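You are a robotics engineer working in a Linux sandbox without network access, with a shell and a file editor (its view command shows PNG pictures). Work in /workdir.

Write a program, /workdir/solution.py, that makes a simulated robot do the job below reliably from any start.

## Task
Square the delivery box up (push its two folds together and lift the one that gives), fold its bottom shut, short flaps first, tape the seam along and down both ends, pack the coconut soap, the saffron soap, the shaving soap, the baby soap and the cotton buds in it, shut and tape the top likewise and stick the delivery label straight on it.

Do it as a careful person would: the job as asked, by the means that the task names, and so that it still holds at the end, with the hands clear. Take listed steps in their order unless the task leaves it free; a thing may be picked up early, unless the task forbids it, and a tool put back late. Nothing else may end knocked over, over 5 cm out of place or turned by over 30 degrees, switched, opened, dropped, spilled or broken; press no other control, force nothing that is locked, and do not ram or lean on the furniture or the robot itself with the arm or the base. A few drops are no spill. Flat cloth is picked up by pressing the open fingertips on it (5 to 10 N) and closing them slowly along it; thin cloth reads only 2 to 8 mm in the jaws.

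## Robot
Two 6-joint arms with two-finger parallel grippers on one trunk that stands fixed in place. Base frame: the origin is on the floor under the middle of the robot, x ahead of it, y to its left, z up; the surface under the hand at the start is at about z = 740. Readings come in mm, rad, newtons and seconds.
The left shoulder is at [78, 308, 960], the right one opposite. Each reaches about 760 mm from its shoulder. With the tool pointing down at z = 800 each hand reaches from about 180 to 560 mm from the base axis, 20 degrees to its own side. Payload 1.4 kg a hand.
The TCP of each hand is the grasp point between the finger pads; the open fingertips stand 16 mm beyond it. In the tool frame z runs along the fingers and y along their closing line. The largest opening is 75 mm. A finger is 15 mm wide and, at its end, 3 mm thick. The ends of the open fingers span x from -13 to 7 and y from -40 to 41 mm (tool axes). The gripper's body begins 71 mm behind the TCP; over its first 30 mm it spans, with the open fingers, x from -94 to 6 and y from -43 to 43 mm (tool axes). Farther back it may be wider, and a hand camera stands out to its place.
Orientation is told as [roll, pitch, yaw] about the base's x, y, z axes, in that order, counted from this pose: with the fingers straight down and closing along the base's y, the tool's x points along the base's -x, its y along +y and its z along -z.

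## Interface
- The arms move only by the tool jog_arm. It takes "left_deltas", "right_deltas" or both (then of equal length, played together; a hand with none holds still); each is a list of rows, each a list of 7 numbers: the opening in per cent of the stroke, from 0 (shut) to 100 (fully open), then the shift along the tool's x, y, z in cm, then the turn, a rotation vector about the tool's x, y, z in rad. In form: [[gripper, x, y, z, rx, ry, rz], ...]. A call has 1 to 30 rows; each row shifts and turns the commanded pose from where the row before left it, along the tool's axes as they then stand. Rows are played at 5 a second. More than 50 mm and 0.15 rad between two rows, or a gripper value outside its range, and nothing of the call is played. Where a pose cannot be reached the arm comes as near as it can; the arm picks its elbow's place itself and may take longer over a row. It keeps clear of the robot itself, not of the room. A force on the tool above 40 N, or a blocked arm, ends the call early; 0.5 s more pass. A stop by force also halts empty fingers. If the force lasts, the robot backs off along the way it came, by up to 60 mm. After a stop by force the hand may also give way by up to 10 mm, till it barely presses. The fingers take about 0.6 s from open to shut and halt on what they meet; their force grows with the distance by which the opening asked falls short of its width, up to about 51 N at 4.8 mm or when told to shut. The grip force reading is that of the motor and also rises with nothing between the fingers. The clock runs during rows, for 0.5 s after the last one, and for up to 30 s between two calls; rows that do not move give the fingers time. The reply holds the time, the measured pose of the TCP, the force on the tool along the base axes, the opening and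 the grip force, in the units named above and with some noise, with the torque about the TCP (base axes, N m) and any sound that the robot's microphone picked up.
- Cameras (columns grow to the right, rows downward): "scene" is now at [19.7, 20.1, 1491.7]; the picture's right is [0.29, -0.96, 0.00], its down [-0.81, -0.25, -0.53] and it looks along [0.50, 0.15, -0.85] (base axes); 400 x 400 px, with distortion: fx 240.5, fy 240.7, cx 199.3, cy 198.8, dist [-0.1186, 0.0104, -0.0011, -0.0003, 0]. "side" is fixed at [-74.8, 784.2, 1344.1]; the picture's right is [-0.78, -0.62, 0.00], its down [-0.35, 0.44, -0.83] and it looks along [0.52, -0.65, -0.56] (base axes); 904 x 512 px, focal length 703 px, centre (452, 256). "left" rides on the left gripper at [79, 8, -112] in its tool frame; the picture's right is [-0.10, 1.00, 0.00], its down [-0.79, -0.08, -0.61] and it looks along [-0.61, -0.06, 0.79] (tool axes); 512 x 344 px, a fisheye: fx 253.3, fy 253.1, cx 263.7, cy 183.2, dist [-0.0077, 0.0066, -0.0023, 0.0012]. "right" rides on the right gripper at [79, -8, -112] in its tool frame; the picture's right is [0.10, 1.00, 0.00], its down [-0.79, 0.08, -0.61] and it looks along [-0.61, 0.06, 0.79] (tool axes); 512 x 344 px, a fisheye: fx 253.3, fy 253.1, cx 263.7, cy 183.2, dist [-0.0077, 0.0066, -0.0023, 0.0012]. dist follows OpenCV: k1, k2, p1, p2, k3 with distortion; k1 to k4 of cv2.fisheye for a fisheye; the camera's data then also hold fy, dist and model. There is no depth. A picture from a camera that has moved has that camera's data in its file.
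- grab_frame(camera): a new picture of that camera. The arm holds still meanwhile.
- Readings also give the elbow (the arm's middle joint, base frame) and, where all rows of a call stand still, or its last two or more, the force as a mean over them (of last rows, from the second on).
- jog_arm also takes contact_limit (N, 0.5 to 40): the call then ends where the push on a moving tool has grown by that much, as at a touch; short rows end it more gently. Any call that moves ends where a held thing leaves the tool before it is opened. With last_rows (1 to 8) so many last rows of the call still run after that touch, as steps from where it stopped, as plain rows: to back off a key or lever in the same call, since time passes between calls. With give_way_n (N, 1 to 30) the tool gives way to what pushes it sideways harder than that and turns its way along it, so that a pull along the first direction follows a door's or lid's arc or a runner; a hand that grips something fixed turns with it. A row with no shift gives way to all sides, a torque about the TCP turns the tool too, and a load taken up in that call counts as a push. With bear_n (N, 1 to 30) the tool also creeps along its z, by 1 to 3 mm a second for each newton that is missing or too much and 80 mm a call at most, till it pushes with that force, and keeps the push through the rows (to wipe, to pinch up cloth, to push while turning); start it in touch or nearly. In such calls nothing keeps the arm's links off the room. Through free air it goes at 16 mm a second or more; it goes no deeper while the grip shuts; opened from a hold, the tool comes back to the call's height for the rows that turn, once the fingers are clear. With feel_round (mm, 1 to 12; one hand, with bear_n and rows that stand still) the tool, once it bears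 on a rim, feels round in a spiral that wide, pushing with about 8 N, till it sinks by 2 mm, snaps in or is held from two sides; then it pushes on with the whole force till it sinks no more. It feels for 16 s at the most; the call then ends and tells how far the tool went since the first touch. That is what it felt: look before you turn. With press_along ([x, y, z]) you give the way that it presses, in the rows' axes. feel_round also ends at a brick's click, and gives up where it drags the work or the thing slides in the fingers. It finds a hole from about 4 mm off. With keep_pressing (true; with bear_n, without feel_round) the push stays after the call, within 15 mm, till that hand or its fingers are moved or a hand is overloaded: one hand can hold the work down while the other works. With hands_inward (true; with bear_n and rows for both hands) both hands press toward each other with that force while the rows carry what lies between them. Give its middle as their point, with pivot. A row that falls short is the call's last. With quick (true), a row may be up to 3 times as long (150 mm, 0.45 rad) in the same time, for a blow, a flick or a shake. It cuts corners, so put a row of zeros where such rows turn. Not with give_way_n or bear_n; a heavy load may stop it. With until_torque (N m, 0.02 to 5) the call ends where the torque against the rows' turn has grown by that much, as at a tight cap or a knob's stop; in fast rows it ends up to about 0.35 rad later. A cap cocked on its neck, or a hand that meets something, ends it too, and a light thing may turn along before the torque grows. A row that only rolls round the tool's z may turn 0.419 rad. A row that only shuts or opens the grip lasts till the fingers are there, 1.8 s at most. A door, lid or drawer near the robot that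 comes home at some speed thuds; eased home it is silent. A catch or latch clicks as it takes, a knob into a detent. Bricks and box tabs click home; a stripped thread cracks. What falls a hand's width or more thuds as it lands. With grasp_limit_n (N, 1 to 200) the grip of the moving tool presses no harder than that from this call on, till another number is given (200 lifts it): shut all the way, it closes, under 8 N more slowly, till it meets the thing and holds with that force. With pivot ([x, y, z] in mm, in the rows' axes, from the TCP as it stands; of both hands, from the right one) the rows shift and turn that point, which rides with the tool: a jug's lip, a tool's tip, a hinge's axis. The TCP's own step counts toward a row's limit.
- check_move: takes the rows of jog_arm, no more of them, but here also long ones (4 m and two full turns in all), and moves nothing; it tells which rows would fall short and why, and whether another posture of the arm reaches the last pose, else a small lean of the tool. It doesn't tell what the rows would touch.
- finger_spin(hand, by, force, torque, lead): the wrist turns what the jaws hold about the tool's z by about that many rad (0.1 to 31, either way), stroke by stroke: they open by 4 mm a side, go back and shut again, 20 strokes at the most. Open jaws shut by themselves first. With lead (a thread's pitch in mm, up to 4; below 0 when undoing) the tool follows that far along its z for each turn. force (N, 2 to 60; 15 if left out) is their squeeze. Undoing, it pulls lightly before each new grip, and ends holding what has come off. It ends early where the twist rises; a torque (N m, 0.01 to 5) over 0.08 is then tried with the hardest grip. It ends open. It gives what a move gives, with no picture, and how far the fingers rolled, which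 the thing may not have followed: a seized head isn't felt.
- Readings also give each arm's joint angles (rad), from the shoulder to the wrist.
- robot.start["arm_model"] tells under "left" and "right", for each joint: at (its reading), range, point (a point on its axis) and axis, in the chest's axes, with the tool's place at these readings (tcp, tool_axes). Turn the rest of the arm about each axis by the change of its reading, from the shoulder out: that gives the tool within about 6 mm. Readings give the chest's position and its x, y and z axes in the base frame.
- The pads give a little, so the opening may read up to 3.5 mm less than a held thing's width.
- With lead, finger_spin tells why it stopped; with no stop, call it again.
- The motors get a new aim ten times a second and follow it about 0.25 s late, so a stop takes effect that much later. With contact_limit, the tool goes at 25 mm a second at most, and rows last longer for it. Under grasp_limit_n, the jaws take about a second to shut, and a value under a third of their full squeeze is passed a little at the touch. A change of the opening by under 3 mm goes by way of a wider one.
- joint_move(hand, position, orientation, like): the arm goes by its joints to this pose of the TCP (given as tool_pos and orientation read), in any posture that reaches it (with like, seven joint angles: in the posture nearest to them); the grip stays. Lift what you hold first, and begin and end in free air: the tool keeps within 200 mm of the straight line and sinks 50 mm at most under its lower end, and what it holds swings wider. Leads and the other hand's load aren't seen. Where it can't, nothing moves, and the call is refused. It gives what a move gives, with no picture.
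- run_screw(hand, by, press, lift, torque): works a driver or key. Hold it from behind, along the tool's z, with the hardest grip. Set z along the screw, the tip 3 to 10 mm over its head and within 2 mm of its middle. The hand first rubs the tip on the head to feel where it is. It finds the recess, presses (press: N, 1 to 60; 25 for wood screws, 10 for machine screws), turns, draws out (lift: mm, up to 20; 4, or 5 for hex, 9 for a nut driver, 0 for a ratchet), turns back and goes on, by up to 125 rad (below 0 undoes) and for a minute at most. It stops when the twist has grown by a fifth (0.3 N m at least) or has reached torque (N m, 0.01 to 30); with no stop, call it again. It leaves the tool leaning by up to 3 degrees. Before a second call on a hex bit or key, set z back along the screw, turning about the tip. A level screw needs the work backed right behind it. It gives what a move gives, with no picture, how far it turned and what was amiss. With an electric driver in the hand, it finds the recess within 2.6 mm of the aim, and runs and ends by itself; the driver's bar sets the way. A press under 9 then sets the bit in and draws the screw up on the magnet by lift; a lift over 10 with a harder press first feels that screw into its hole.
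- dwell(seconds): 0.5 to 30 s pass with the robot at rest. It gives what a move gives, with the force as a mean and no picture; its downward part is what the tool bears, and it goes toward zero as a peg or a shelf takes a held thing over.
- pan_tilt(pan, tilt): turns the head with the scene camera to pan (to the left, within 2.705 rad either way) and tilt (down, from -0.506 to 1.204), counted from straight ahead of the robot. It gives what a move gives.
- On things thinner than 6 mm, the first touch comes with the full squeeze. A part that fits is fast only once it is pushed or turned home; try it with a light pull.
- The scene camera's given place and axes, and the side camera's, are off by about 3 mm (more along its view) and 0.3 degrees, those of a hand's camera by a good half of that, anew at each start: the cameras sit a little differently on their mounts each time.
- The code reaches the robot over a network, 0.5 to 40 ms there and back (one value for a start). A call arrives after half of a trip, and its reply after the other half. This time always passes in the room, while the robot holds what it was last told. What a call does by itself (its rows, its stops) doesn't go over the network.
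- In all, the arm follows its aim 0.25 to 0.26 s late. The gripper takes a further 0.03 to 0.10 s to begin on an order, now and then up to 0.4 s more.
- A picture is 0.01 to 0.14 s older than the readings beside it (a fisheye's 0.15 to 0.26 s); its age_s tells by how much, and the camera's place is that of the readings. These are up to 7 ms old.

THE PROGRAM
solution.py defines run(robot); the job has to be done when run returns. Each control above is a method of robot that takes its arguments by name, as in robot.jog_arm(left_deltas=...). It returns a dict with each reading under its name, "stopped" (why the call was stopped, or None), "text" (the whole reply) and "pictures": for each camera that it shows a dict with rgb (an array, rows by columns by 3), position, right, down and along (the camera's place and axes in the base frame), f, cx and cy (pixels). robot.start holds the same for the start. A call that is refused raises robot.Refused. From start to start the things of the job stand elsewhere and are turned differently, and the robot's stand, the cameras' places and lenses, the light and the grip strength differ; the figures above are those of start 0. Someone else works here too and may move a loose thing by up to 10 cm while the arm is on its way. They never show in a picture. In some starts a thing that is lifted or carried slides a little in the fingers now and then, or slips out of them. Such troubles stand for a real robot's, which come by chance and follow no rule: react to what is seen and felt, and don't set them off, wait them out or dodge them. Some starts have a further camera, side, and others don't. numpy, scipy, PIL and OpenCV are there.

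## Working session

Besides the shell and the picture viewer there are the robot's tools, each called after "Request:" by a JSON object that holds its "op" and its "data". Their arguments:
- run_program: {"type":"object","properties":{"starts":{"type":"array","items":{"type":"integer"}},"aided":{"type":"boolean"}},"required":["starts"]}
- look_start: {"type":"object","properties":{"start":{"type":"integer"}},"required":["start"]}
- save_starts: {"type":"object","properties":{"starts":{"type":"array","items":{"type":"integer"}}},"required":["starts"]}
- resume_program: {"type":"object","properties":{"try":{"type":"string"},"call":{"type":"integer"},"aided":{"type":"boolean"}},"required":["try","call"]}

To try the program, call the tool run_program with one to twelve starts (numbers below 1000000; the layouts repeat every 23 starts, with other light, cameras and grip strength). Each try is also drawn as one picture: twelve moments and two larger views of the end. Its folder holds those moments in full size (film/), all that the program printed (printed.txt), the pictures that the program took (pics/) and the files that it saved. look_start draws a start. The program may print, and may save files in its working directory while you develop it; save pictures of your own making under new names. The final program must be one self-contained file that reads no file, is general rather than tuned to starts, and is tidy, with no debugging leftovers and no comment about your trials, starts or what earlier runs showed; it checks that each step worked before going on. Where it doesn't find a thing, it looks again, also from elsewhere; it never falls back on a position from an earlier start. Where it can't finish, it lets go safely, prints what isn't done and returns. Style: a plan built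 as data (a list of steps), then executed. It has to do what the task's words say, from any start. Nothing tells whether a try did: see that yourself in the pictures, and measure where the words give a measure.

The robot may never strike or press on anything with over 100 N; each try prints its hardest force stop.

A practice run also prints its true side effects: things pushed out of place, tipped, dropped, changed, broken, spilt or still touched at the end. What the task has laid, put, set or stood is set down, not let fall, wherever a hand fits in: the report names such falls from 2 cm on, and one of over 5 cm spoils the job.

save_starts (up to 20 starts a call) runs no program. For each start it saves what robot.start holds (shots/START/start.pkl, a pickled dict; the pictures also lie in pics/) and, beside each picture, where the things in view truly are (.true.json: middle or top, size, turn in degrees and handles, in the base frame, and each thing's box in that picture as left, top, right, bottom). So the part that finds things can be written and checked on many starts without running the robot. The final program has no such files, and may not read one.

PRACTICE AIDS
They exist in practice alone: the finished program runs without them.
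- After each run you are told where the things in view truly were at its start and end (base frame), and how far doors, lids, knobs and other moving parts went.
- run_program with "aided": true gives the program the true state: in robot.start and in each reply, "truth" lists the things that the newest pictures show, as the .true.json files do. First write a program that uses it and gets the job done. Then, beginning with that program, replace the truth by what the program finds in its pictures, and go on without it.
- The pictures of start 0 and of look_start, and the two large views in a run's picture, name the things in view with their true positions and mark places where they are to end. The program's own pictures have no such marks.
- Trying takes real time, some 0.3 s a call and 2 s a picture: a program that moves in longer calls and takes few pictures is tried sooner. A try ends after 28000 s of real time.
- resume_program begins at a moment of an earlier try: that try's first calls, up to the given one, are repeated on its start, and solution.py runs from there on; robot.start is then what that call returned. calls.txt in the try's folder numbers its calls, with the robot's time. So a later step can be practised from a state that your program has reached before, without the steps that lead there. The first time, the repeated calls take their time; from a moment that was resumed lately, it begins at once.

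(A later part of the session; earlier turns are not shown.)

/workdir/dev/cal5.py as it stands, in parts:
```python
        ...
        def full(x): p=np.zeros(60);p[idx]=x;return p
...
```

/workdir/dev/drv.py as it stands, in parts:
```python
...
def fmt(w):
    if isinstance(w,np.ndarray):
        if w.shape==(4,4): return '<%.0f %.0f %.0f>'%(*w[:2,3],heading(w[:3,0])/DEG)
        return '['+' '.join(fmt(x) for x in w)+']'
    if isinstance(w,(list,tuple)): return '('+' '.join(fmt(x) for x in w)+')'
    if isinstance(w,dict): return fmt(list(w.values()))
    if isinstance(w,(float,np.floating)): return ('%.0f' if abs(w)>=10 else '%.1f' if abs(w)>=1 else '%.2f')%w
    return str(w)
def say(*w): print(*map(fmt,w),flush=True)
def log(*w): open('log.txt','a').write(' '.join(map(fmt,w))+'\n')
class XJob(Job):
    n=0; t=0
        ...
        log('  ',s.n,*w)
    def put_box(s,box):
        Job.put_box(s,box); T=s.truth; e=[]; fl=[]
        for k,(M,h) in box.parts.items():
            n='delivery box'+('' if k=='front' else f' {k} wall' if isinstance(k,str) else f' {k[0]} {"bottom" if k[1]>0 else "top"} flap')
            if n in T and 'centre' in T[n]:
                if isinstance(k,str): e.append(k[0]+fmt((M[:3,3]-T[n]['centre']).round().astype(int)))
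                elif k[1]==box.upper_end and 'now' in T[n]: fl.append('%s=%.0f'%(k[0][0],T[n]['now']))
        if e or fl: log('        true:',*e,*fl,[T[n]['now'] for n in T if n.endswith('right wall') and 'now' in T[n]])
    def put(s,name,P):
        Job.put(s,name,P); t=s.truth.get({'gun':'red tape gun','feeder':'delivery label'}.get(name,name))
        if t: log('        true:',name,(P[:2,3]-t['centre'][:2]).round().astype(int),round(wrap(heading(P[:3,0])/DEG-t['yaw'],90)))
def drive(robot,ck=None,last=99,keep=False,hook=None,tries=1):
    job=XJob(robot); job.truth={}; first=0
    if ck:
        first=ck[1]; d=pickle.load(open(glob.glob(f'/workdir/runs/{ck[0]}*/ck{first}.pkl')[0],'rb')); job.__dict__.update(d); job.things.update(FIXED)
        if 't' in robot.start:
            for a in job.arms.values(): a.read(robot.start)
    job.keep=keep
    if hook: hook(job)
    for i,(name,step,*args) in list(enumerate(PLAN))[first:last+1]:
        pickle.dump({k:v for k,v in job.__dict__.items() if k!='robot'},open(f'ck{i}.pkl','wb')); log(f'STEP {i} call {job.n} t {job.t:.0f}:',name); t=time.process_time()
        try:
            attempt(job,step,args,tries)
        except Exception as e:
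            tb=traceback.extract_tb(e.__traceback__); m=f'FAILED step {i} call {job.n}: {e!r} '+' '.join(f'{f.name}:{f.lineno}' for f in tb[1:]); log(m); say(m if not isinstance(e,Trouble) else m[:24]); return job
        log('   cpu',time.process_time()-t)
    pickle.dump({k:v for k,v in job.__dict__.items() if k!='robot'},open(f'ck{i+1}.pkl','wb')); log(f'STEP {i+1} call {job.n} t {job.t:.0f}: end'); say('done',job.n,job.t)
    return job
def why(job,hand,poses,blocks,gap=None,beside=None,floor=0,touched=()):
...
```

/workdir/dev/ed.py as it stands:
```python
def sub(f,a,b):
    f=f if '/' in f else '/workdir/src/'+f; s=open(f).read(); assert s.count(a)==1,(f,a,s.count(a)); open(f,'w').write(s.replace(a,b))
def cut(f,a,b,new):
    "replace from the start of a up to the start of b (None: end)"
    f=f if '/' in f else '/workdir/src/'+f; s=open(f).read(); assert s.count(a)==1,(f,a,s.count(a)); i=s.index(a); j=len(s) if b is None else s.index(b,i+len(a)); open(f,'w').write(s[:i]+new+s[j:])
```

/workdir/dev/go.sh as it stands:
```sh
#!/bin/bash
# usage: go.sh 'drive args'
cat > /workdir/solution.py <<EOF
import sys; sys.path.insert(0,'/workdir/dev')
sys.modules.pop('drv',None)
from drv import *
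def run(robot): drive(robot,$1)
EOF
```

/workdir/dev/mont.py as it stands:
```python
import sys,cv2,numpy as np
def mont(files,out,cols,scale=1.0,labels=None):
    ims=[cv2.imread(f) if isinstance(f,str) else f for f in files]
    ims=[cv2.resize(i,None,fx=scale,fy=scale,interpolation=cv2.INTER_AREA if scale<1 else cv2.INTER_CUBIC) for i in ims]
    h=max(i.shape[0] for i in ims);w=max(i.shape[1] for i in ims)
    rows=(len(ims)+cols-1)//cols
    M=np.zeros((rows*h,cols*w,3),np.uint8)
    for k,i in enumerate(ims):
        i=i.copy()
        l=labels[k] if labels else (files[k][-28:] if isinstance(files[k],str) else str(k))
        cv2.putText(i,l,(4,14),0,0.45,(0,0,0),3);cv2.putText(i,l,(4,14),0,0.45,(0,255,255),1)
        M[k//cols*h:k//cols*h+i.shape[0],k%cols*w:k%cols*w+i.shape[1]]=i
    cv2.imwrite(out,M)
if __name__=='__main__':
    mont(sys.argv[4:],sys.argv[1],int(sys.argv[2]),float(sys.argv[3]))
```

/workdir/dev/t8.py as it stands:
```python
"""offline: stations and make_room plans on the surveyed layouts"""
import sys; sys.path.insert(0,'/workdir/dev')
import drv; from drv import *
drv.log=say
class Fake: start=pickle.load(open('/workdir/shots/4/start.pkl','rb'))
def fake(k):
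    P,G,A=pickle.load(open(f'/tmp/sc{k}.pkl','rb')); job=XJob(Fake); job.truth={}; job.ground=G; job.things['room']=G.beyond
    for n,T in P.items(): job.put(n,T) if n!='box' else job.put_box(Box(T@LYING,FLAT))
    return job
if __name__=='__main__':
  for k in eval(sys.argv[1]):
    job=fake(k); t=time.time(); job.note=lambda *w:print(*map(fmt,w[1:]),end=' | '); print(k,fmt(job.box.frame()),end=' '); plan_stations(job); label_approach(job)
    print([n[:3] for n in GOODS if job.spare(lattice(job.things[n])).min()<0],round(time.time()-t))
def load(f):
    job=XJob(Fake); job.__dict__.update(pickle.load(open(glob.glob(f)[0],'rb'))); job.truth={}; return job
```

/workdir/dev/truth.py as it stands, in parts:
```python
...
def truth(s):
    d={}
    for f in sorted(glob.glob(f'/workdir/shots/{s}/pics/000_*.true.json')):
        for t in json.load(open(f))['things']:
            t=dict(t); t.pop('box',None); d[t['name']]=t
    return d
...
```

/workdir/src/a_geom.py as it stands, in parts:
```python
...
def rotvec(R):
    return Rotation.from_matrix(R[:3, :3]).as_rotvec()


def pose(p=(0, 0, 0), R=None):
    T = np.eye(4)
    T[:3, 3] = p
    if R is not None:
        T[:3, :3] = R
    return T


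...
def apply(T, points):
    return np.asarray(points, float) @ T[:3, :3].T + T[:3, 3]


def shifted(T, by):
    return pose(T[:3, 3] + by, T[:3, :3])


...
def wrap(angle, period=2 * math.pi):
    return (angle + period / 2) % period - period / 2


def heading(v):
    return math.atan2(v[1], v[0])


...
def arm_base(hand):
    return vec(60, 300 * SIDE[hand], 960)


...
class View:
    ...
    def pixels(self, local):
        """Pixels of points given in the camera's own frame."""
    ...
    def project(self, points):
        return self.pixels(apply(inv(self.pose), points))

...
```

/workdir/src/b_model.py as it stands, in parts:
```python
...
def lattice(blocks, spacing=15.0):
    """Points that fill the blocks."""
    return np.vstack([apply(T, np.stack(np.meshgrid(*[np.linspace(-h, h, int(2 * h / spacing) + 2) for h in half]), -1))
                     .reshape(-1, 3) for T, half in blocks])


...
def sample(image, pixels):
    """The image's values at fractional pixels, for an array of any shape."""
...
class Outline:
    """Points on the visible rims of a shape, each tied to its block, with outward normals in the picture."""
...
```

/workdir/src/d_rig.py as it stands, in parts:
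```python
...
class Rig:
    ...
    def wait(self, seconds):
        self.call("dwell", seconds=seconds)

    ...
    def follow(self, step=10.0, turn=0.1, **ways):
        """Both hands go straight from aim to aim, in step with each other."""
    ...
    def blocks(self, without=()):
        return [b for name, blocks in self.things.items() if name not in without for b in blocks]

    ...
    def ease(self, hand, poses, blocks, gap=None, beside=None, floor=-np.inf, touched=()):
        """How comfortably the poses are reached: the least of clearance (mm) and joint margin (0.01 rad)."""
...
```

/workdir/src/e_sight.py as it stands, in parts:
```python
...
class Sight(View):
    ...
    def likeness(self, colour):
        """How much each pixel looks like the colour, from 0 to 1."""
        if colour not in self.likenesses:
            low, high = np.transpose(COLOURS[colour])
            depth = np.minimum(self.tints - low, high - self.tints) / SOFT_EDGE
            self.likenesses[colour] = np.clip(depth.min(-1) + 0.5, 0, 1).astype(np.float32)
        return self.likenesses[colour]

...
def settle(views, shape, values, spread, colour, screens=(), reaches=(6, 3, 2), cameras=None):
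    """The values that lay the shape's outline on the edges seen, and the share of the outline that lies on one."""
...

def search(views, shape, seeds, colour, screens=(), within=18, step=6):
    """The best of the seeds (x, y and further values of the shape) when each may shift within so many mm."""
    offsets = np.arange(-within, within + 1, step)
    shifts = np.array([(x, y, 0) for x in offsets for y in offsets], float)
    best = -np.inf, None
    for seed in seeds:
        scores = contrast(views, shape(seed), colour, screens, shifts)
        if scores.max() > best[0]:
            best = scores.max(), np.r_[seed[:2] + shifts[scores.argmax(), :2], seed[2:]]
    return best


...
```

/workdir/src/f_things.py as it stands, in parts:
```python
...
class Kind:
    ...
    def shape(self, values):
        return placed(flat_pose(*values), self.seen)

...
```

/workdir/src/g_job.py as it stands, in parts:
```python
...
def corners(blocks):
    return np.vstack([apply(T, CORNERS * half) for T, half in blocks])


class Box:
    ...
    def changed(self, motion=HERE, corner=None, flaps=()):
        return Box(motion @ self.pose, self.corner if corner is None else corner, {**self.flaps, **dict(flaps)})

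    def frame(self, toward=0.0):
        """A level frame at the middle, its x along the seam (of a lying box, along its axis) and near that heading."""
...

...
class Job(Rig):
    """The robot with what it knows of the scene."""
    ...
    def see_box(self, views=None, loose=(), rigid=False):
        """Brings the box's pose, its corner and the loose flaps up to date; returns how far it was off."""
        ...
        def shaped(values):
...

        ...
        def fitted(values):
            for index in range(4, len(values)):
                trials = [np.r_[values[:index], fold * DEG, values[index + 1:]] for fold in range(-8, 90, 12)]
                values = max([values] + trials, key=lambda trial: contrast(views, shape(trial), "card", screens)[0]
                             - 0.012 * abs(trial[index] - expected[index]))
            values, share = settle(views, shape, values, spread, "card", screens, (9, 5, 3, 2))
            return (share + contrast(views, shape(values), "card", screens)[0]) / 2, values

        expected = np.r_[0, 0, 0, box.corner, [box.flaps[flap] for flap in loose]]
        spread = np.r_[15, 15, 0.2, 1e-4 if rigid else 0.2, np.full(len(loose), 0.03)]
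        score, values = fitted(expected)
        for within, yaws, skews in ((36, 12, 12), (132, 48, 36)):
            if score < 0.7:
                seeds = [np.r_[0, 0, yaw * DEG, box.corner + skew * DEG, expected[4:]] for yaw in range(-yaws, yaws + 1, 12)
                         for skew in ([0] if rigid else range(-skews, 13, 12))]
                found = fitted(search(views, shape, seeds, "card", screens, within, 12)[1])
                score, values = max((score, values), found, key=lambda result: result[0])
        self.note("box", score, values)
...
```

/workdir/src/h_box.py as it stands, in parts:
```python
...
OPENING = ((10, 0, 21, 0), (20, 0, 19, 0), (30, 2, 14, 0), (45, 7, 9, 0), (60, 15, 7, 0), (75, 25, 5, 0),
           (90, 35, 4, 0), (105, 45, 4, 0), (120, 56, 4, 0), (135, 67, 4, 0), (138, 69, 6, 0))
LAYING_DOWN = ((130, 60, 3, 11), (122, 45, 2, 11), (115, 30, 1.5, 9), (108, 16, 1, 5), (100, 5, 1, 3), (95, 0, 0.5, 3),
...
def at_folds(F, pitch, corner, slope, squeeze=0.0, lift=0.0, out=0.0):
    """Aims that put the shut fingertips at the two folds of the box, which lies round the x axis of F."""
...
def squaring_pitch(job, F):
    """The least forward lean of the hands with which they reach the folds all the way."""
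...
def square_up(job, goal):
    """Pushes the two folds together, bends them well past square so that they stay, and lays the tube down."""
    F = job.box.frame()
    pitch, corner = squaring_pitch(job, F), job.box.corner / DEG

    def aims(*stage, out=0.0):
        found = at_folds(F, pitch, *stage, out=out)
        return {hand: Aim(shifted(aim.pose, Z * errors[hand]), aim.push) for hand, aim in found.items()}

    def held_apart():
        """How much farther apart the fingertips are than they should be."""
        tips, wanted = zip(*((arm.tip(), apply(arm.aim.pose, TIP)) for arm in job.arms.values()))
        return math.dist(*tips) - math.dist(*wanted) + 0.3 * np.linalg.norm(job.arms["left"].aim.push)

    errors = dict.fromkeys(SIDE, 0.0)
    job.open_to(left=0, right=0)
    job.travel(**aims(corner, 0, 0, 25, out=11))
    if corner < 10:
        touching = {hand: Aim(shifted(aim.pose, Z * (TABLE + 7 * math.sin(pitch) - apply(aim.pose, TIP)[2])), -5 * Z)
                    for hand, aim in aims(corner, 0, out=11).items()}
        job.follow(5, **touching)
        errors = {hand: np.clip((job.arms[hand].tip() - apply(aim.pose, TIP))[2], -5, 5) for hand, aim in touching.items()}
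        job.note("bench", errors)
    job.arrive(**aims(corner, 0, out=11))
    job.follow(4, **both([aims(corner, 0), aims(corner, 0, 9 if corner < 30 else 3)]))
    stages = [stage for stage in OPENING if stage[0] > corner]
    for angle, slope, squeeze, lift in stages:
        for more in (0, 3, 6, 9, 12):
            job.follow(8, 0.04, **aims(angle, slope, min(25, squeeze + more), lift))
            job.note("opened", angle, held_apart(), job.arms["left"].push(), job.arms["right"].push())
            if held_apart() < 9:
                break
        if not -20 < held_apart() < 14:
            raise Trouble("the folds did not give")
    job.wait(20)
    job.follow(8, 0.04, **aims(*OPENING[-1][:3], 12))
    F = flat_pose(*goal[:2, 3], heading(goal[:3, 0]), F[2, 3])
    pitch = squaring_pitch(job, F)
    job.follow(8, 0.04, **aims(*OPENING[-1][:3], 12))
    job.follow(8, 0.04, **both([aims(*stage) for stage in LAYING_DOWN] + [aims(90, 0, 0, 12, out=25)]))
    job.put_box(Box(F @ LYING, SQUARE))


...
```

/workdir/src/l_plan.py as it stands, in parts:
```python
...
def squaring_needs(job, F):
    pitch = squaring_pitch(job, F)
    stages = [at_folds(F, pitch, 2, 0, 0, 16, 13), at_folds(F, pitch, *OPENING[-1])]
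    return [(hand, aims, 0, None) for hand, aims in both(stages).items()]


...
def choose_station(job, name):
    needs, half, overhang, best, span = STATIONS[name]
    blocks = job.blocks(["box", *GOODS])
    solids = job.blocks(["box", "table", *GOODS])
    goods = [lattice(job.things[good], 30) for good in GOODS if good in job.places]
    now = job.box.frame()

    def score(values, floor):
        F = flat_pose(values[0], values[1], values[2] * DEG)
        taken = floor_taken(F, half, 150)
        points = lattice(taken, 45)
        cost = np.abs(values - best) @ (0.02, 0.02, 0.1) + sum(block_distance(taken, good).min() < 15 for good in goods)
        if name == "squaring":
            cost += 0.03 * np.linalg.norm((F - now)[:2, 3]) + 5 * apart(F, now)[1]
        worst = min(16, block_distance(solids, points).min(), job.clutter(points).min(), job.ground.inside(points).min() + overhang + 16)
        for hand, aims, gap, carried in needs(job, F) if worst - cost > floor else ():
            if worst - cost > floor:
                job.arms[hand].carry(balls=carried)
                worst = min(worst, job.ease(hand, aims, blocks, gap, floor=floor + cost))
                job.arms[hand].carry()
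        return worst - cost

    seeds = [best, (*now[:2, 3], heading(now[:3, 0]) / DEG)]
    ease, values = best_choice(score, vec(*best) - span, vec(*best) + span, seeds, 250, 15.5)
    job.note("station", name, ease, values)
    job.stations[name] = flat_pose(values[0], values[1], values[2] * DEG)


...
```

Request:
{"op": "resume_program", "data": {"try": "061_start0", "call": 92, "aided": true}}

```text
start 0: the program ran to its end; ended at 197 s after 23 calls; force stops 0; side effects: none; picture: runs/062_start0/film.png
truly, at the start (base frame, mm): delivery box middle [358.0, 175.0, 742.0], turned -89.0 degrees; coconut soap middle [277.0, 392.0, 766.0], turned -56.0 degrees; delivery box inside top [313.0, 174.0, 813.0], turned -89.0 degrees; saffron soap middle [357.0, 453.0, 766.0], turned -81.0 degrees; shaving soap middle [365.0, 361.0, 760.0], turned 25.0 degrees; baby soap middle [513.0, 462.0, 764.0], turned 101.0 degrees; cotton buds middle [598.0, 399.0, 762.0], turned 103.0 degrees; delivery label middle [360.0, -126.0, 815.0], turned -88.0 degrees; delivery box back bottom flap middle [273.0, 34.0, 751.0], turned to 0.0 degrees (shut 90.0, open 0.0); delivery box back wall middle [359.0, 35.0, 751.0], turned to 178.0 degrees (shut 90.0, open 0.0); display hook middle [352.0, 542.0, 751.0], turned -87.0 degrees; delivery box front bottom flap middle [271.0, 174.0, 742.0], turned to 0.0 degrees (shut 90.0, open 0.0); label feeder middle [398.0, -125.0, 777.0], turned -88.0 degrees; delivery box back top flap middle [446.0, 36.0, 751.0], turned to 0.0 degrees (shut 90.0, open 0.0); red price ticket middle [465.0, 535.0, 755.0], turned -87.0 degrees; delivery box left bottom flap middle [275.0, 204.0, 748.0], turned to 0.0 degrees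 (shut 90.0, open 0.0)
truly, at the end (base frame, mm): delivery box middle [389.0, 203.0, 742.0], turned -85.0 degrees; coconut soap middle [277.0, 392.0, 766.0], turned -56.0 degrees; delivery box inside top [344.0, 199.0, 813.0], turned -85.0 degrees; saffron soap middle [357.0, 453.0, 766.0], turned -81.0 degrees; shaving soap middle [457.0, 396.0, 760.0], turned -95.0 degrees; baby soap middle [513.0, 462.0, 764.0], turned 101.0 degrees; cotton buds middle [598.0, 399.0, 762.0], turned 103.0 degrees; delivery label middle [360.0, -126.0, 815.0], turned -88.0 degrees; delivery box left wall middle [386.0, 233.0, 748.0], turned to 2.0 degrees (shut 90.0, open 0.0); delivery box left bottom flap middle [304.0, 225.0, 748.0], turned to 0.0 degrees (shut 90.0, open 0.0); delivery box back wall middle [401.0, 63.0, 751.0], turned to 178.0 degrees (shut 90.0, open 0.0); delivery box front bottom flap middle [303.0, 195.0, 742.0], turned to 0.1 degrees (shut 90.0, open 0.0); delivery box left top flap middle [468.0, 240.0, 748.0], turned to 0.0 degrees (shut 90.0, open 0.0); delivery box front top flap middle [475.0, 210.0, 742.0], turned to 0.0 degrees (shut 90.0, open 0.0); delivery box back bottom flap middle [315.0, 56.0, 751.0], turned to 0.0 degrees (shut 90.0, open 0.0); delivery box back top flap middle [487.0, 71.0, 751.0], turned to 0.0 degrees (shut 90.0, open 0.0)
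truly, parts that move: delivery box back bottom flap turns from 90 (shut) to 0 (open) degrees: 0 at the start, 0 to 0 on the way, 0 at the end; delivery box back wall turns from 90 (shut) to 0 (open) degrees: 178 at the start, 178 to 178 on the way, 178 at the end; delivery box front bottom flap turns from 90 (shut) to 0 (open) degrees: 0 at the start, 0 to 0.1 on the way, 0.1 at the end; delivery box back top flap turns from 90 (shut) to 0 (open) degrees: 0 at the start, 0 to 0 on the way, 0 at the end; delivery box left bottom flap turns from 90 (shut) to 0 (open) degrees: 0 at the start, 0 to 0 on the way, 0 at the end; delivery box left wall turns from 90 (shut) to 0 (open) degrees: 2 at the start, 2 to 2 on the way, 2 at the end; delivery box left top flap turns from 90 (shut) to 0 (open) degrees: 0 at the start, 0 to 0 on the way, 0 at the end; delivery box front top flap turns from 90 (shut) to 0 (open) degrees: 0 at the start, 0 to 0 on the way, 0 at the end
115 TROUBLE the folds did not give square_box:126 square_up:103
FAILED step 3 call 115:
```

```bash
cd /workdir; cat runs/062*/log.txt
```

```text
STEP 3 call 92 t 154: square the box up
   98 box 0.95 [-2 0 0 3]
        true: f[-6 5 0] b[-6 5 2] l[-6 5 1] ()
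   108 box 0.95 [0 -1 1 3]
        true: f[-4 5 0] b[-5 6 2] l[-3 5 1] ()
   110 bench (-0.70 5.0)
   115 opened 10 -192 [0.11 -0.72 -0.45] [0.00 -0.18 1.1]
   115 TROUBLE the folds did not give square_box:126 square_up:103
FAILED step 3 call 115: Trouble('the folds did not give') attempt:219 square_box:126 square_up:103
```

```bash
cd /workdir; ls runs/062*/film; tail -9 runs/062*/calls.txt; sed -n '/def sheet/,/^def /p' dev/x.py
```

```text
00_102s.png
01_108s.png
02_114s.png
03_120s.png
04_131s.png
05_138s.png
06_161s.png
07_164s.png
08_174s.png
09_183s.png
10_193s.png
11_197s.png
107 183.3 s grab_frame
108 183.3 s grab_frame
109 188.8 s jog_arm
110 190.8 s jog_arm
111 192.0 s jog_arm
112 192.7 s jog_arm
113 193.4 s jog_arm
114 195.4 s jog_arm
115 197.1 s jog_arm
def sheet(run,cam='side',crop=None,cols=4,scale=1,sel=slice(None),out='view/a.jpg'):
    F=sorted(glob.glob(f'/workdir/runs/{run}*/pics/*_{cam}.png'))[sel]
    ims=[cv2.imread(f) for f in F]
    if crop: ims=[i[crop[1]:crop[3],crop[0]:crop[2]] for i in ims]
    mont(ims,'/workdir/'+out,cols,scale,[os.path.basename(f)[:-4] for f in F])
CAMT={h:pose((79,8*SIDE[h],-112),Rotation.from_matrix(np.column_stack([(-0.1*SIDE[h],1,0),(-0.79,-0.08*SIDE[h],-0.61),(-0.61,-0.06*SIDE[h],0.79)])).as_matrix()) for h in SIDE}
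GG=pose((-48,-17.5,-5),tool_axes((0,0,-1),(0,-1,0)))
def gunat(p,pitch,yaw=0):
```

```bash
cd /workdir; cat > dev/fm.py <<'E'
"""fm.py RUN i j k : film frames side by side -> view/a.jpg"""
import sys,glob,cv2,numpy as np
F=sorted(glob.glob(f'/workdir/runs/{sys.argv[1]}*/film/*.png')); ims=[cv2.imread(F[int(i)]) for i in sys.argv[2:]]
print(ims[0].shape); s=min(1,1400/sum(i.shape[1] for i in ims))
cv2.imwrite('/workdir/view/a.jpg',cv2.resize(np.hstack(ims),None,fx=s,fy=s,interpolation=cv2.INTER_AREA))
E
python3 dev/fm.py 062 10 11
```

```text
(400, 640, 3)
```

View /workdir/view/a.jpg

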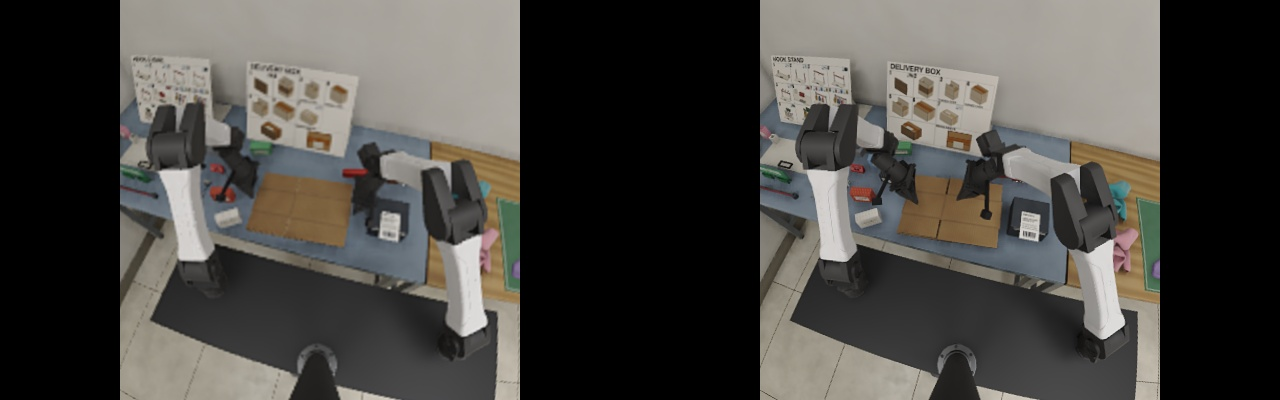

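```bash
cd /workdir; export OMP_NUM_THREADS=1 OPENBLAS_NUM_THREADS=1; cat > /tmp/a.py <<'E'
import sys; sys.path.insert(0,'/workdir/dev')
from t8 import *
job=load('/workdir/runs/062*/ck3.pkl'); V,d=pickle.load(open('/workdir/runs/062_start0/views108.pkl','rb')); job.__dict__.update(d)
F=job.box.frame(); p=squaring_pitch(job,F); print(fmt(F),p,job.box.corner/DEG)
for h,a in at_folds(F,p,3,0,out=11).items(): print(fmt(apply(a.pose,TIP)),why(job,h,[shifted(a.pose,-5*Z)],job.blocks(['table','box']),0))
for h,a in job.arms.items():
    B=pose(arm_base(h)); D=inv(B)@a.stand@B; print(fmt([a.zeros/DEG,D[:3,3],rotvec(D)/DEG,a.camera_seat[:3,3],rotvec(a.camera_seat)/DEG]))
E
python3 /tmp/a.py
```

```text
<388 177 3> 0.0 2.9020876775806546
[380 358 742] l 10:shaving soap/14
[397 -3.3 750] r 4:feeder/53
([0.00 0.90 0.59 3.5 0.22 3.1] [12 3.8 -1.8] [-0.34 -0.99 0.00] [0.34 0.04 0.33] [-0.16 0.07 0.03])
([-0.45 1.6 -0.13 -2.0 0.71 -1.7] [-15 5.1 1.3] [0.03 -1.6 0.00] [0.60 -0.05 3.2] [-0.01 0.19 0.07])
```

```bash
cd /workdir; export OMP_NUM_THREADS=1 OPENBLAS_NUM_THREADS=1; PYTHONPATH=dev python3 - <<'E'
from ed import *
sub('l_plan.py','at_folds(F, pitch, 2, 0, 0, 16, 13)','at_folds(F, pitch, 0, 0, 0, -3, 13)')
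sub('l_plan.py','''    blocks = job.blocks(["box", *GOODS])
''','')
sub('l_plan.py','job.ease(hand, aims, blocks, gap, floor=floor + cost)','job.ease(hand, aims, solids, gap, None, floor + cost, FIXED["table"])')
sub('h_box.py','squaring_pitch(job, F), job.box.corner / DEG','squaring_pitch(job, F), job.box.corner / DEG if job.box.corner > 5 * DEG else 1.5')
sub('h_box.py','[2], -5, 5)','[2], -4, 4)')
E
dev/go.sh "ck=('061',3),keep=True,hook=lambda j:(plan_stations(j),make_room(j))"
```

```text
(no output)
```

Request:
{"op": "resume_program", "data": {"try": "061_start0", "call": 92, "aided": true}}

```text
start 0: the program ran to its end; ended at 279 s after 83 calls; force stops 0; side effects: order carton is still touched; order carton right is still touched; order carton back is still touched; order carton left is still touched; picture: runs/063_start0/film.png
truly, at the start (base frame, mm): delivery box middle [358.0, 175.0, 742.0], turned -89.0 degrees; coconut soap middle [277.0, 392.0, 766.0], turned -56.0 degrees; delivery box inside top [313.0, 174.0, 813.0], turned -89.0 degrees; saffron soap middle [357.0, 453.0, 766.0], turned -81.0 degrees; shaving soap middle [365.0, 361.0, 760.0], turned 25.0 degrees; baby soap middle [513.0, 462.0, 764.0], turned 101.0 degrees; cotton buds middle [598.0, 399.0, 762.0], turned 103.0 degrees; delivery label middle [360.0, -126.0, 815.0], turned -88.0 degrees; delivery box back bottom flap middle [273.0, 34.0, 751.0], turned to 0.0 degrees (shut 90.0, open 0.0); delivery box back wall middle [359.0, 35.0, 751.0], turned to 178.0 degrees (shut 90.0, open 0.0); display hook middle [352.0, 542.0, 751.0], turned -87.0 degrees; delivery box front bottom flap middle [271.0, 174.0, 742.0], turned to 0.0 degrees (shut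 90.0, open 0.0); label feeder middle [398.0, -125.0, 777.0], turned -88.0 degrees; delivery box back top flap middle [446.0, 36.0, 751.0], turned to 0.0 degrees (shut 90.0, open 0.0); red price ticket middle [465.0, 535.0, 755.0], turned -87.0 degrees; delivery box left bottom flap middle [275.0, 204.0, 748.0], turned to 0.0 degrees (shut 90.0, open 0.0)
truly, at the end (base frame, mm): delivery box middle [407.0, 227.0, 834.0], turned -81.0 degrees; coconut soap middle [294.0, 470.0, 766.0], turned 83.0 degrees; delivery box inside top [367.0, 158.0, 861.0], turned -81.0 degrees; saffron soap middle [357.0, 453.0, 766.0], turned -81.0 degrees; shaving soap middle [411.0, 494.0, 760.0], turned -58.0 degrees; baby soap middle [513.0, 462.0, 764.0], turned 101.0 degrees; cotton buds middle [598.0, 399.0, 762.0], turned 103.0 degrees; delivery label middle [360.0, -126.0, 815.0], turned -88.0 degrees; delivery box left wall middle [401.0, 240.0, 993.0], turned to 135.1 degrees (shut 90.0, open 0.0); delivery box right wall middle [413.0, 158.0, 808.0], turned to 135.0 degrees (shut 90.0, open 0.0); delivery box back wall middle [407.0, 172.0, 966.0], turned to 45.0 degrees (shut 90.0, open 0.0); delivery box left top flap middle [483.0, 246.0, 996.0], turned to 0.0 degrees (shut 90.0, open 0.0); delivery box left bottom flap middle [319.0, 234.0, 990.0], turned to 0.0 degrees (shut 90.0, open 0.0); delivery box right top flap middle [495.0, 164.0, 811.0], turned to -0.0 degrees (shut 90.0, open 0.0); delivery box right bottom flap middle [331.0, 153.0, 805.0], turned to 0.0 degrees (shut 90.0, open 0.0); delivery box back top flap middle [493.0, 178.0, 969.0], turned to 0.0 degrees (shut 90.0, open 0.0)
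truly, parts that move: delivery box back bottom flap turns from 90 (shut) to 0 (open) degrees: 0 at the start, 0 to 0 on the way, 0 at the end; delivery box back wall turns from 90 (shut) to 0 (open) degrees: 178 at the start, 45 to 178 on the way, 45 at the end; delivery box front bottom flap turns from 90 (shut) to 0 (open) degrees: 0 at the start, 0 to 0.2 on the way, 0.2 at the end; delivery box back top flap turns from 90 (shut) to 0 (open) degrees: 0 at the start, 0 to 0 on the way, 0 at the end; delivery box left bottom flap turns from 90 (shut) to 0 (open) degrees: 0 at the start, 0 to 0 on the way, 0 at the end; delivery box left top flap turns from 90 (shut) to 0 (open) degrees: 0 at the start, 0 to 0 on the way, 0 at the end; delivery box left wall turns from 90 (shut) to 0 (open) degrees: 2 at the start, 2 to 135.1 on the way, 135.1 at the end; delivery box front top flap turns from 90 (shut) to 0 (open) degrees: 0 at the start, 0 to 0.2 on the way, 0.2 at the end
175 TROUBLE the folds did not give square_box:125 square_up:103
FAILED step 3 call 175:
```

```bash
cd /workdir; cat runs/063*/log.txt
```

```text
   92 station taping 8.1 [400 118 -2.2]
   92 station folding 16 [387 88 90]
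   92 station packing 16 [400 110 70]
   92 station laying 15 [378 115 -1.6]
   92 station squaring 8.5 [400 208 0.36]
   92 move coconut soap left 10 [-1.0 0.00 0.00 0.00] 7.5 <288 474 -97>
   92 move coconut soap right 4.2 [0.59 38 -50 0.44] 0.11 <468 -222 -167>
   95 close look coconut soap 0.95 (1.6 0.00)
        true: coconut soap [-5 8] -1
   100 close look coconut soap 0.95 (1.2 0.00)
        true: coconut soap [-7 8] -1
   105 close look coconut soap 0.90 (0.68 0.00)
        true: coconut soap [-7 7] -1
   113 move shaving soap left 10 [-1.0 0.00 0.00 0.00] 7.1 <408 504 122>
   116 close look shaving soap 0.77 (2.5 0.00)
        true: shaving soap [-5 6] 0
   121 close look shaving soap 0.86 (1.5 0.01)
        true: shaving soap [-6 7] -1
   126 close look shaving soap 0.81 (0.83 0.00)
        true: shaving soap [-6 8] -1
STEP 3 call 134 t 215: square the box up
   140 box 0.95 [-1 0 0 3]
        true: f[-6 5 0] b[-6 5 1] l[-6 5 1] ()
   150 box 0.98 [2 -5 2 3]
        true: f[-4 6 0] b[-4 6 1] l[-3 6 1] ()
   152 bench (-0.44 2.8)
   157 opened 10 8.1 [1.8 -21 -0.10] [-0.28 19 2.0]
   158 opened 20 8.7 [1.7 -19 1.7] [-0.93 18 -0.99]
   159 opened 30 8.3 [1.2 -14 2.7] [-0.39 14 -1.2]
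   160 opened 45 4.5 [1.8 -9.8 2.3] [0.24 8.4 -1.8]
   161 opened 60 -6.3 [0.87 -6.8 0.91] [0.01 6.0 -2.5]
   162 opened 75 -7.4 [0.50 -4.1 0.16] [0.39 5.1 -1.8]
   163 opened 90 -8.4 [0.69 -1.6 1.1] [0.46 4.7 -1.3]
   164 opened 105 -6.0 [1.1 -2.4 0.66] [0.02 3.6 -0.33]
   165 opened 120 -5.2 [1.1 -3.4 -0.57] [-0.06 2.9 0.29]
   166 opened 135 9.0 [0.99 -4.8 -1.9] [0.31 5.0 0.45]
   167 opened 135 9.5 [0.32 -7.5 -2.9] [0.10 7.3 1.8]
   168 opened 135 11 [0.68 -11 -4.5] [-0.02 9.8 2.9]
   169 opened 135 12 [0.94 -13 -5.7] [-0.08 13 4.0]
   170 opened 135 13 [1.2 -16 -6.9] [-0.14 15 5.5]
   171 opened 138 17 [0.84 -7.7 -3.3] [0.07 8.0 1.3]
   172 opened 138 18 [1.1 -11 -4.9] [-0.10 10 2.8]
   173 opened 138 19 [1.1 -13 -6.2] [-0.32 13 4.1]
   174 opened 138 20 [1.5 -16 -7.8] [-0.47 15 5.3]
   175 opened 138 22 [1.8 -19 -9.3] [-0.54 18 6.6]
   175 TROUBLE the folds did not give square_box:125 square_up:103
FAILED step 3 call 175: Trouble('the folds did not give') attempt:218 square_box:125 square_up:103
```

```bash
cd /workdir; export OMP_NUM_THREADS=1 OPENBLAS_NUM_THREADS=1; PYTHONPATH=dev python3 - <<'E'
from ed import *
sub('h_box.py','(120, 56, 4, 0), (135, 67, 4, 0), (138, 69, 6, 0))','(120, 56, 4, 0), (138, 69, 6, 0))')
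sub('h_box.py','''    stages = [stage for stage in OPENING if stage[0] > corner]
    for angle, slope, squeeze, lift in stages:''','''    for angle, slope, squeeze, lift in [stage for stage in OPENING[:-1] if stage[0] > corner]:''')
sub('h_box.py','''    job.wait(20)
''','''    job.follow(8, 0.04, **aims(*OPENING[-1]))
    job.wait(20)
''')
sub('h_box.py',' + 0.3 * np.linalg.norm(job.arms["left"].aim.push)','')
sub('h_box.py','held_apart() < 9:','held_apart() < 6:')
sub('h_box.py','-20 < held_apart() < 14','-30 < held_apart() < 14')
sub('dev/drv.py',"open('log.txt','a').write(' '.join(map(fmt,w))+'\\n')","open('log.txt','a').write(('' if w[0]=='|' else '\\n')+' '.join(map(fmt,w))+' ')")
cut('dev/drv.py','''    def put_box(s,box):''','def drive','''    def put_box(s,box):
        Job.put_box(s,box); T=s.truth; e=[]; fl=[]
        for k,(M,h) in box.parts.items():
            n='delivery box'+('' if k=='front' else f' {k} wall' if isinstance(k,str) else f' {k[0]} {"bottom" if k[1]>0 else "top"} flap')
            if n in T and 'centre' in T[n]:
                if isinstance(k,str): e.append(M[:3,3]-T[n]['centre'])
                elif k[1]==box.upper_end and abs(T[n].get('now',0))>2: fl.append('%s=%.0f'%(k[0][0],T[n]['now']))
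        if e and 'off' not in s.__dict__: s.off=np.mean(e,0)*(1,1,0)
        if e or fl: log('|','err',*([max(e-s.off,key=np.linalg.norm).round().astype(int)] if e else []),*fl,*['c=%.0f'%T[n]['now'] for n in T if n.endswith(('right wall','left wall')) and 'now' in T[n]][:1])
    def put(s,name,P):
        Job.put(s,name,P); t=s.truth.get({'gun':'red tape gun','feeder':'delivery label'}.get(name,name))
        if t: log('|','err',(P[:2,3]-t['centre'][:2]-getattr(s,'off',Z)[:2]).round().astype(int),round(wrap(heading(P[:3,0])/DEG-t['yaw'],90)))
''')
E
dev/go.sh "ck=('063',3),keep=True"
```

```text
(no output)
```

Request:
{"op": "resume_program", "data": {"try": "063_start0", "call": 134, "aided": true}}

```text
start 0: the program ran to its end; ended at 385 s after 74 calls; force stops 0; side effects: none; picture: runs/064_start0/film.png
truly, at the start (base frame, mm): delivery box middle [358.0, 175.0, 742.0], turned -89.0 degrees; coconut soap middle [277.0, 392.0, 766.0], turned -56.0 degrees; delivery box inside top [313.0, 174.0, 813.0], turned -89.0 degrees; saffron soap middle [357.0, 453.0, 766.0], turned -81.0 degrees; shaving soap middle [365.0, 361.0, 760.0], turned 25.0 degrees; baby soap middle [513.0, 462.0, 764.0], turned 101.0 degrees; cotton buds middle [598.0, 399.0, 762.0], turned 103.0 degrees; delivery label middle [360.0, -126.0, 815.0], turned -88.0 degrees; delivery box back bottom flap middle [273.0, 34.0, 751.0], turned to 0.0 degrees (shut 90.0, open 0.0); delivery box back wall middle [359.0, 35.0, 751.0], turned to 178.0 degrees (shut 90.0, open 0.0); display hook middle [352.0, 542.0, 751.0], turned -87.0 degrees; delivery box front bottom flap middle [271.0, 174.0, 742.0], turned to 0.0 degrees (shut 90.0, open 0.0); label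 feeder middle [398.0, -125.0, 777.0], turned -88.0 degrees; delivery box back top flap middle [446.0, 36.0, 751.0], turned to 0.0 degrees (shut 90.0, open 0.0); red price ticket middle [465.0, 535.0, 755.0], turned -87.0 degrees; delivery box left bottom flap middle [275.0, 204.0, 748.0], turned to 0.0 degrees (shut 90.0, open 0.0)
truly, at the end (base frame, mm): delivery box middle [320.0, 85.0, 861.0], turned -90.0 degrees; coconut soap middle [294.0, 470.0, 766.0], turned 83.0 degrees; delivery box inside top [391.0, 84.0, 906.0], turned -90.0 degrees; saffron soap middle [357.0, 453.0, 766.0], turned -81.0 degrees; shaving soap middle [411.0, 494.0, 760.0], turned -58.0 degrees; baby soap middle [513.0, 462.0, 764.0], turned 101.0 degrees; cotton buds middle [598.0, 399.0, 762.0], turned 103.0 degrees; delivery label middle [360.0, -126.0, 815.0], turned -88.0 degrees; delivery box front bottom flap middle [320.0, 85.0, 948.0], turned to 0.3 degrees (shut 90.0, open 0.0); delivery box left bottom flap middle [392.0, 151.0, 910.0], turned to 86.6 degrees (shut 90.0, open 0.0); delivery box left wall middle [392.0, 186.0, 861.0], turned to 90.1 degrees (shut 90.0, open 0.0); delivery box right bottom flap middle [391.0, 18.0, 910.0], turned to 86.5 degrees (shut 90.0, open 0.0); delivery box back bottom flap middle [463.0, 84.0, 948.0], turned to 0.0 degrees (shut 90.0, open 0.0); delivery box right wall middle [391.0, -17.0, 861.0], turned to 90.1 degrees (shut 90.0, open 0.0); delivery box left top flap middle [392.0, 186.0, 779.0], turned to 1.4 degrees (shut 90.0, open 0.0); delivery box back wall middle [463.0, 84.0, 861.0], turned to 89.9 degrees (shut 90.0, open 0.0)
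truly, parts that move: delivery box back bottom flap turns from 90 (shut) to 0 (open) degrees: 0 at the start, 0 to 0 on the way, 0 at the end; delivery box back wall turns from 90 (shut) to 0 (open) degrees: 178 at the start, 45 to 178 on the way, 89.9 at the end; delivery box front bottom flap turns from 90 (shut) to 0 (open) degrees: 0 at the start, 0 to 0.3 on the way, 0.3 at the end; delivery box back top flap turns from 90 (shut) to 0 (open) degrees: 0 at the start, 0 to 0 on the way, 0 at the end; delivery box left bottom flap turns from 90 (shut) to 0 (open) degrees: 0 at the start, 0 to 143.5 on the way, 86.6 at the end; delivery box left top flap turns from 90 (shut) to 0 (open) degrees: 0 at the start, 0 to 1.5 on the way, 1.4 at the end; delivery box left wall turns from 90 (shut) to 0 (open) degrees: 2 at the start, 2 to 135 on the way, 90.1 at the end; delivery box front top flap turns from 90 (shut) to 0 (open) degrees: 0 at the start, 0 to 0.3 on the way, 0.2 at the end
208 TROUBLE a short flap does not stay down fold_short_flaps:140
FAILED step 5 call 208:
```

```bash
cd /workdir; cat runs/064*/log.txt | grep -v opened
```

```text
STEP 3 call 134 t 215: square the box up 
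   140 box 0.95 [-2 -1 0 3] | err [0 0 2] c=2 
   150 box 0.96 [2 -3 2 3] | err [4 1 1] c=2 
   152 bench (-0.66 2.7) 
   176 box 0.91 [-1 -31 -3 91] | err [2 1 0] c=91 
   cpu 2.9 
STEP 4 call 176 t 309: stand the box bottom up 
   176 tip 12 [-17 25 70 60 -0.79 57 51 -0.62] 
   187 box 0.89 [1 2 0 90] | err [4 0 1] c=90 
   cpu 4.3 
STEP 5 call 187 t 341: fold the bottom's short flaps 
   189 fold 0.00 (3.0 3.0) 
   190 fold 13 (3.3 3.7) 
   191 fold 26 (5.5 4.8) 
   192 fold 40 (6.2 6.0) 
   193 fold 53 (7.0 6.7) 
   194 fold 66 (7.0 5.4) 
   195 fold 79 (6.9 5.1) 
   196 fold 92 (6.5 5.0) 
   197 fold 105 (5.8 4.5) 
   198 fold 119 (4.8 3.9) 
   199 fold 132 (4.3 3.5) 
   200 fold 145 (3.7 3.1) 
   200 short by -1.5 
   208 box 0.89 [1 0 0 90 -1 51 1 86] | err [3 1 1] r=86 l=87 c=90 
   208 TROUBLE a short flap does not stay down fold_short_flaps:140 
FAILED step 5 call 208: Trouble('a short flap does not stay down') attempt:218 fold_short_flaps:140 
```

```bash
cd /workdir; export OMP_NUM_THREADS=1 OPENBLAS_NUM_THREADS=1; PYTHONPATH=dev python3 - <<'E'
from ed import *
sub('e_sight.py','''def search(views''','''def coverage(views, blocks, colour):
    """The area (square cm) within the shape's outline that has the colour, less the area that has not."""
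    total = 0.0
    for view in views:
        mask = np.zeros(view.hidden.shape, np.uint8)
        for part in blocks:
            cv2.fillConvexPoly(mask, cv2.convexHull(view.project(lattice([part], 60)).round().astype(np.int32)), 1)
        pixel = np.linalg.norm(blocks[0][0][:3, 3] - view.pose[:3, 3]) / view.focal[0] / 10
        total += (2 * view.likeness(colour)[(mask > 0) & ~view.hidden] - 1).sum() * pixel ** 2
    return total


def search(views''')
cut('g_job.py','''            for index in range(4, len(values)):''','''            return (share''','''            values, share = settle(views, shape, values, spread, "card", screens, (9, 5, 3, 2))
            before = values
            for index in range(4, len(values)):
                trials = [np.r_[values[:index], fold * DEG, values[index + 1:]] for fold in range(-8, 90, 12)]
                values = max([values] + trials, key=lambda trial: coverage(views, shape(trial), "card")
                             - 20 * abs(trial[index] - before[index]))
            if values is not before:
                values, share = settle(views, shape, values, spread, "card", screens, (9, 5, 3, 2))
''')
E
cat > dev/re.py.tmp <<'E'
E
rm dev/re.py.tmp; cat >> dev/t8.py <<'E'
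def views(run,n):
    "the job as it was at that look, and the views"
    D=glob.glob(f'/workdir/runs/{run}*')[0]; job=load(sorted(glob.glob(D+'/ck*.pkl'),key=os.path.getmtime)[-1]); V,d=pickle.load(open(f'{D}/views{n}.pkl','rb')); job.__dict__.update(d); return job,V
def draw(V,blocks,screens=(),size=420,out='/workdir/view/a.jpg',zoom=None):
    ims=[]
    for v in V:
        o=Outline(v,blocks,screens,4.); p=v.project(corners(blocks)); c=(p.min(0)+p.max(0))/2; s=zoom or size/(1.5*np.ptp(p,axis=0).max()+10)
        M=np.array([[s,0,size/2-s*c[0]],[0,s,size/2-s*c[1]]]); im=cv2.warpAffine(v.rgb,M,(size,size),flags=cv2.INTER_CUBIC); im=(255*(im/255.)**.75).astype(np.uint8)
        for q,k in zip(o.pixels,o.outer): cv2.circle(im,tuple((M@np.r_[q,1]).round().astype(int).tolist()),1,(0,255,0) if k else (255,255,0),-1)
        ims.append(im)
    cv2.imwrite(out,np.hstack(ims)[...,::-1])
E
cat > /tmp/a.py <<'E'
import sys; sys.path.insert(0,'/workdir/dev')
from t8 import *
for f in (86,40,0):
    job,V=views('064',208); job.put_box(job.box.changed(flaps={('right',1):f*DEG,('front',1):(86-f)*.6*DEG})); t=time.time(); job.see_box(V,[(w,1) for w in WALLS]); print(time.time()-t)
draw(V,job.box.blocks)
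E
python3 /tmp/a.py; dev/go.sh "ck=('064',5),keep=True"
```

```text
| err [3 1 1] r=86 l=87 c=90
   208 box 0.88 [1 0 0 90 -1 87 1 86]
| err [3 1 1] r=86 l=87 c=90
0.6550297737121582
| err [3 1 1] r=86 l=87 c=90
   208 box 0.87 [1 0 0 90 0 43 1 86]
| err [3 1 1] r=86 l=87 c=90
0.9985983371734619
| err [3 1 1] r=86 l=87 c=90
   208 box 0.84 [1 0 0 90 52 5 1 86]
| err [3 2 1] r=86 l=87 c=90
0.9632885456085205
```

View /workdir/view/a.jpg

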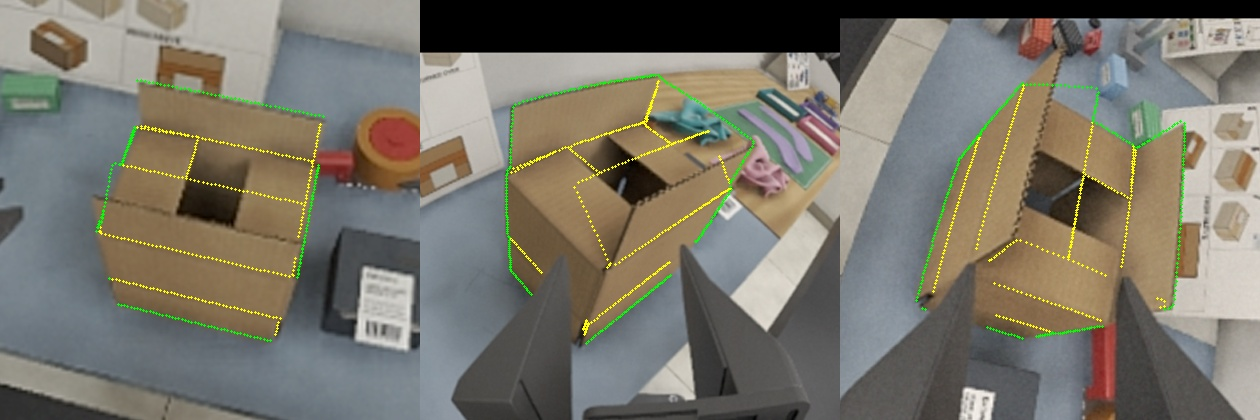

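```bash
cd /workdir; export OMP_NUM_THREADS=1 OPENBLAS_NUM_THREADS=1; PYTHONPATH=dev python3 - <<'E'
from ed import *
cut('e_sight.py','def coverage','def search(views','''def rim_share(views, part, screens):
    """The share of a block's visible rim that lies on lines in the pictures."""
    shown = []
    for view in views:
        outline = Outline(view, [part], screens, 6.0)
        across = sample(view.tints[..., 2], outline.pixels[:, None] + np.arange(-2, 2.1)[:, None] * outline.normals[:, None])
        shown += list(np.minimum(1, np.ptp(across, axis=1) / 0.15))
    return sum(shown) / (len(shown) + 20)


''')
cut('g_job.py','''            before = values
''','''            return (share''','''            for index, flap in [*enumerate(loose, 4)] * 2:
                others = [part for name, part in shaped(values).parts.items() if name != flap]
                trials = [np.r_[values[:index], fold * DEG, values[index + 1:]] for fold in range(-9, 90, 3)]
                values = max(trials, key=lambda trial: rim_share(views, shaped(trial).parts[flap], others)
                             - 0.12 * math.tanh(3 * abs(trial[index] - expected[index])))
            if loose:
                values, share = settle(views, shape, values, spread, "card", screens, (5, 2))
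''')
sub('g_job.py','np.full(len(loose), 0.03)','np.full(len(loose), 0.01)')
E
python3 /tmp/a.py | grep -v err
```

```text
   208 box 0.87 [1 0 0 90 0 87 0 87]
2.6513311862945557
   208 box 0.88 [1 0 0 90 -2 87 1 87]
2.7948524951934814
   208 box 0.88 [1 0 0 90 -2 87 1 87]
2.6531667709350586
```

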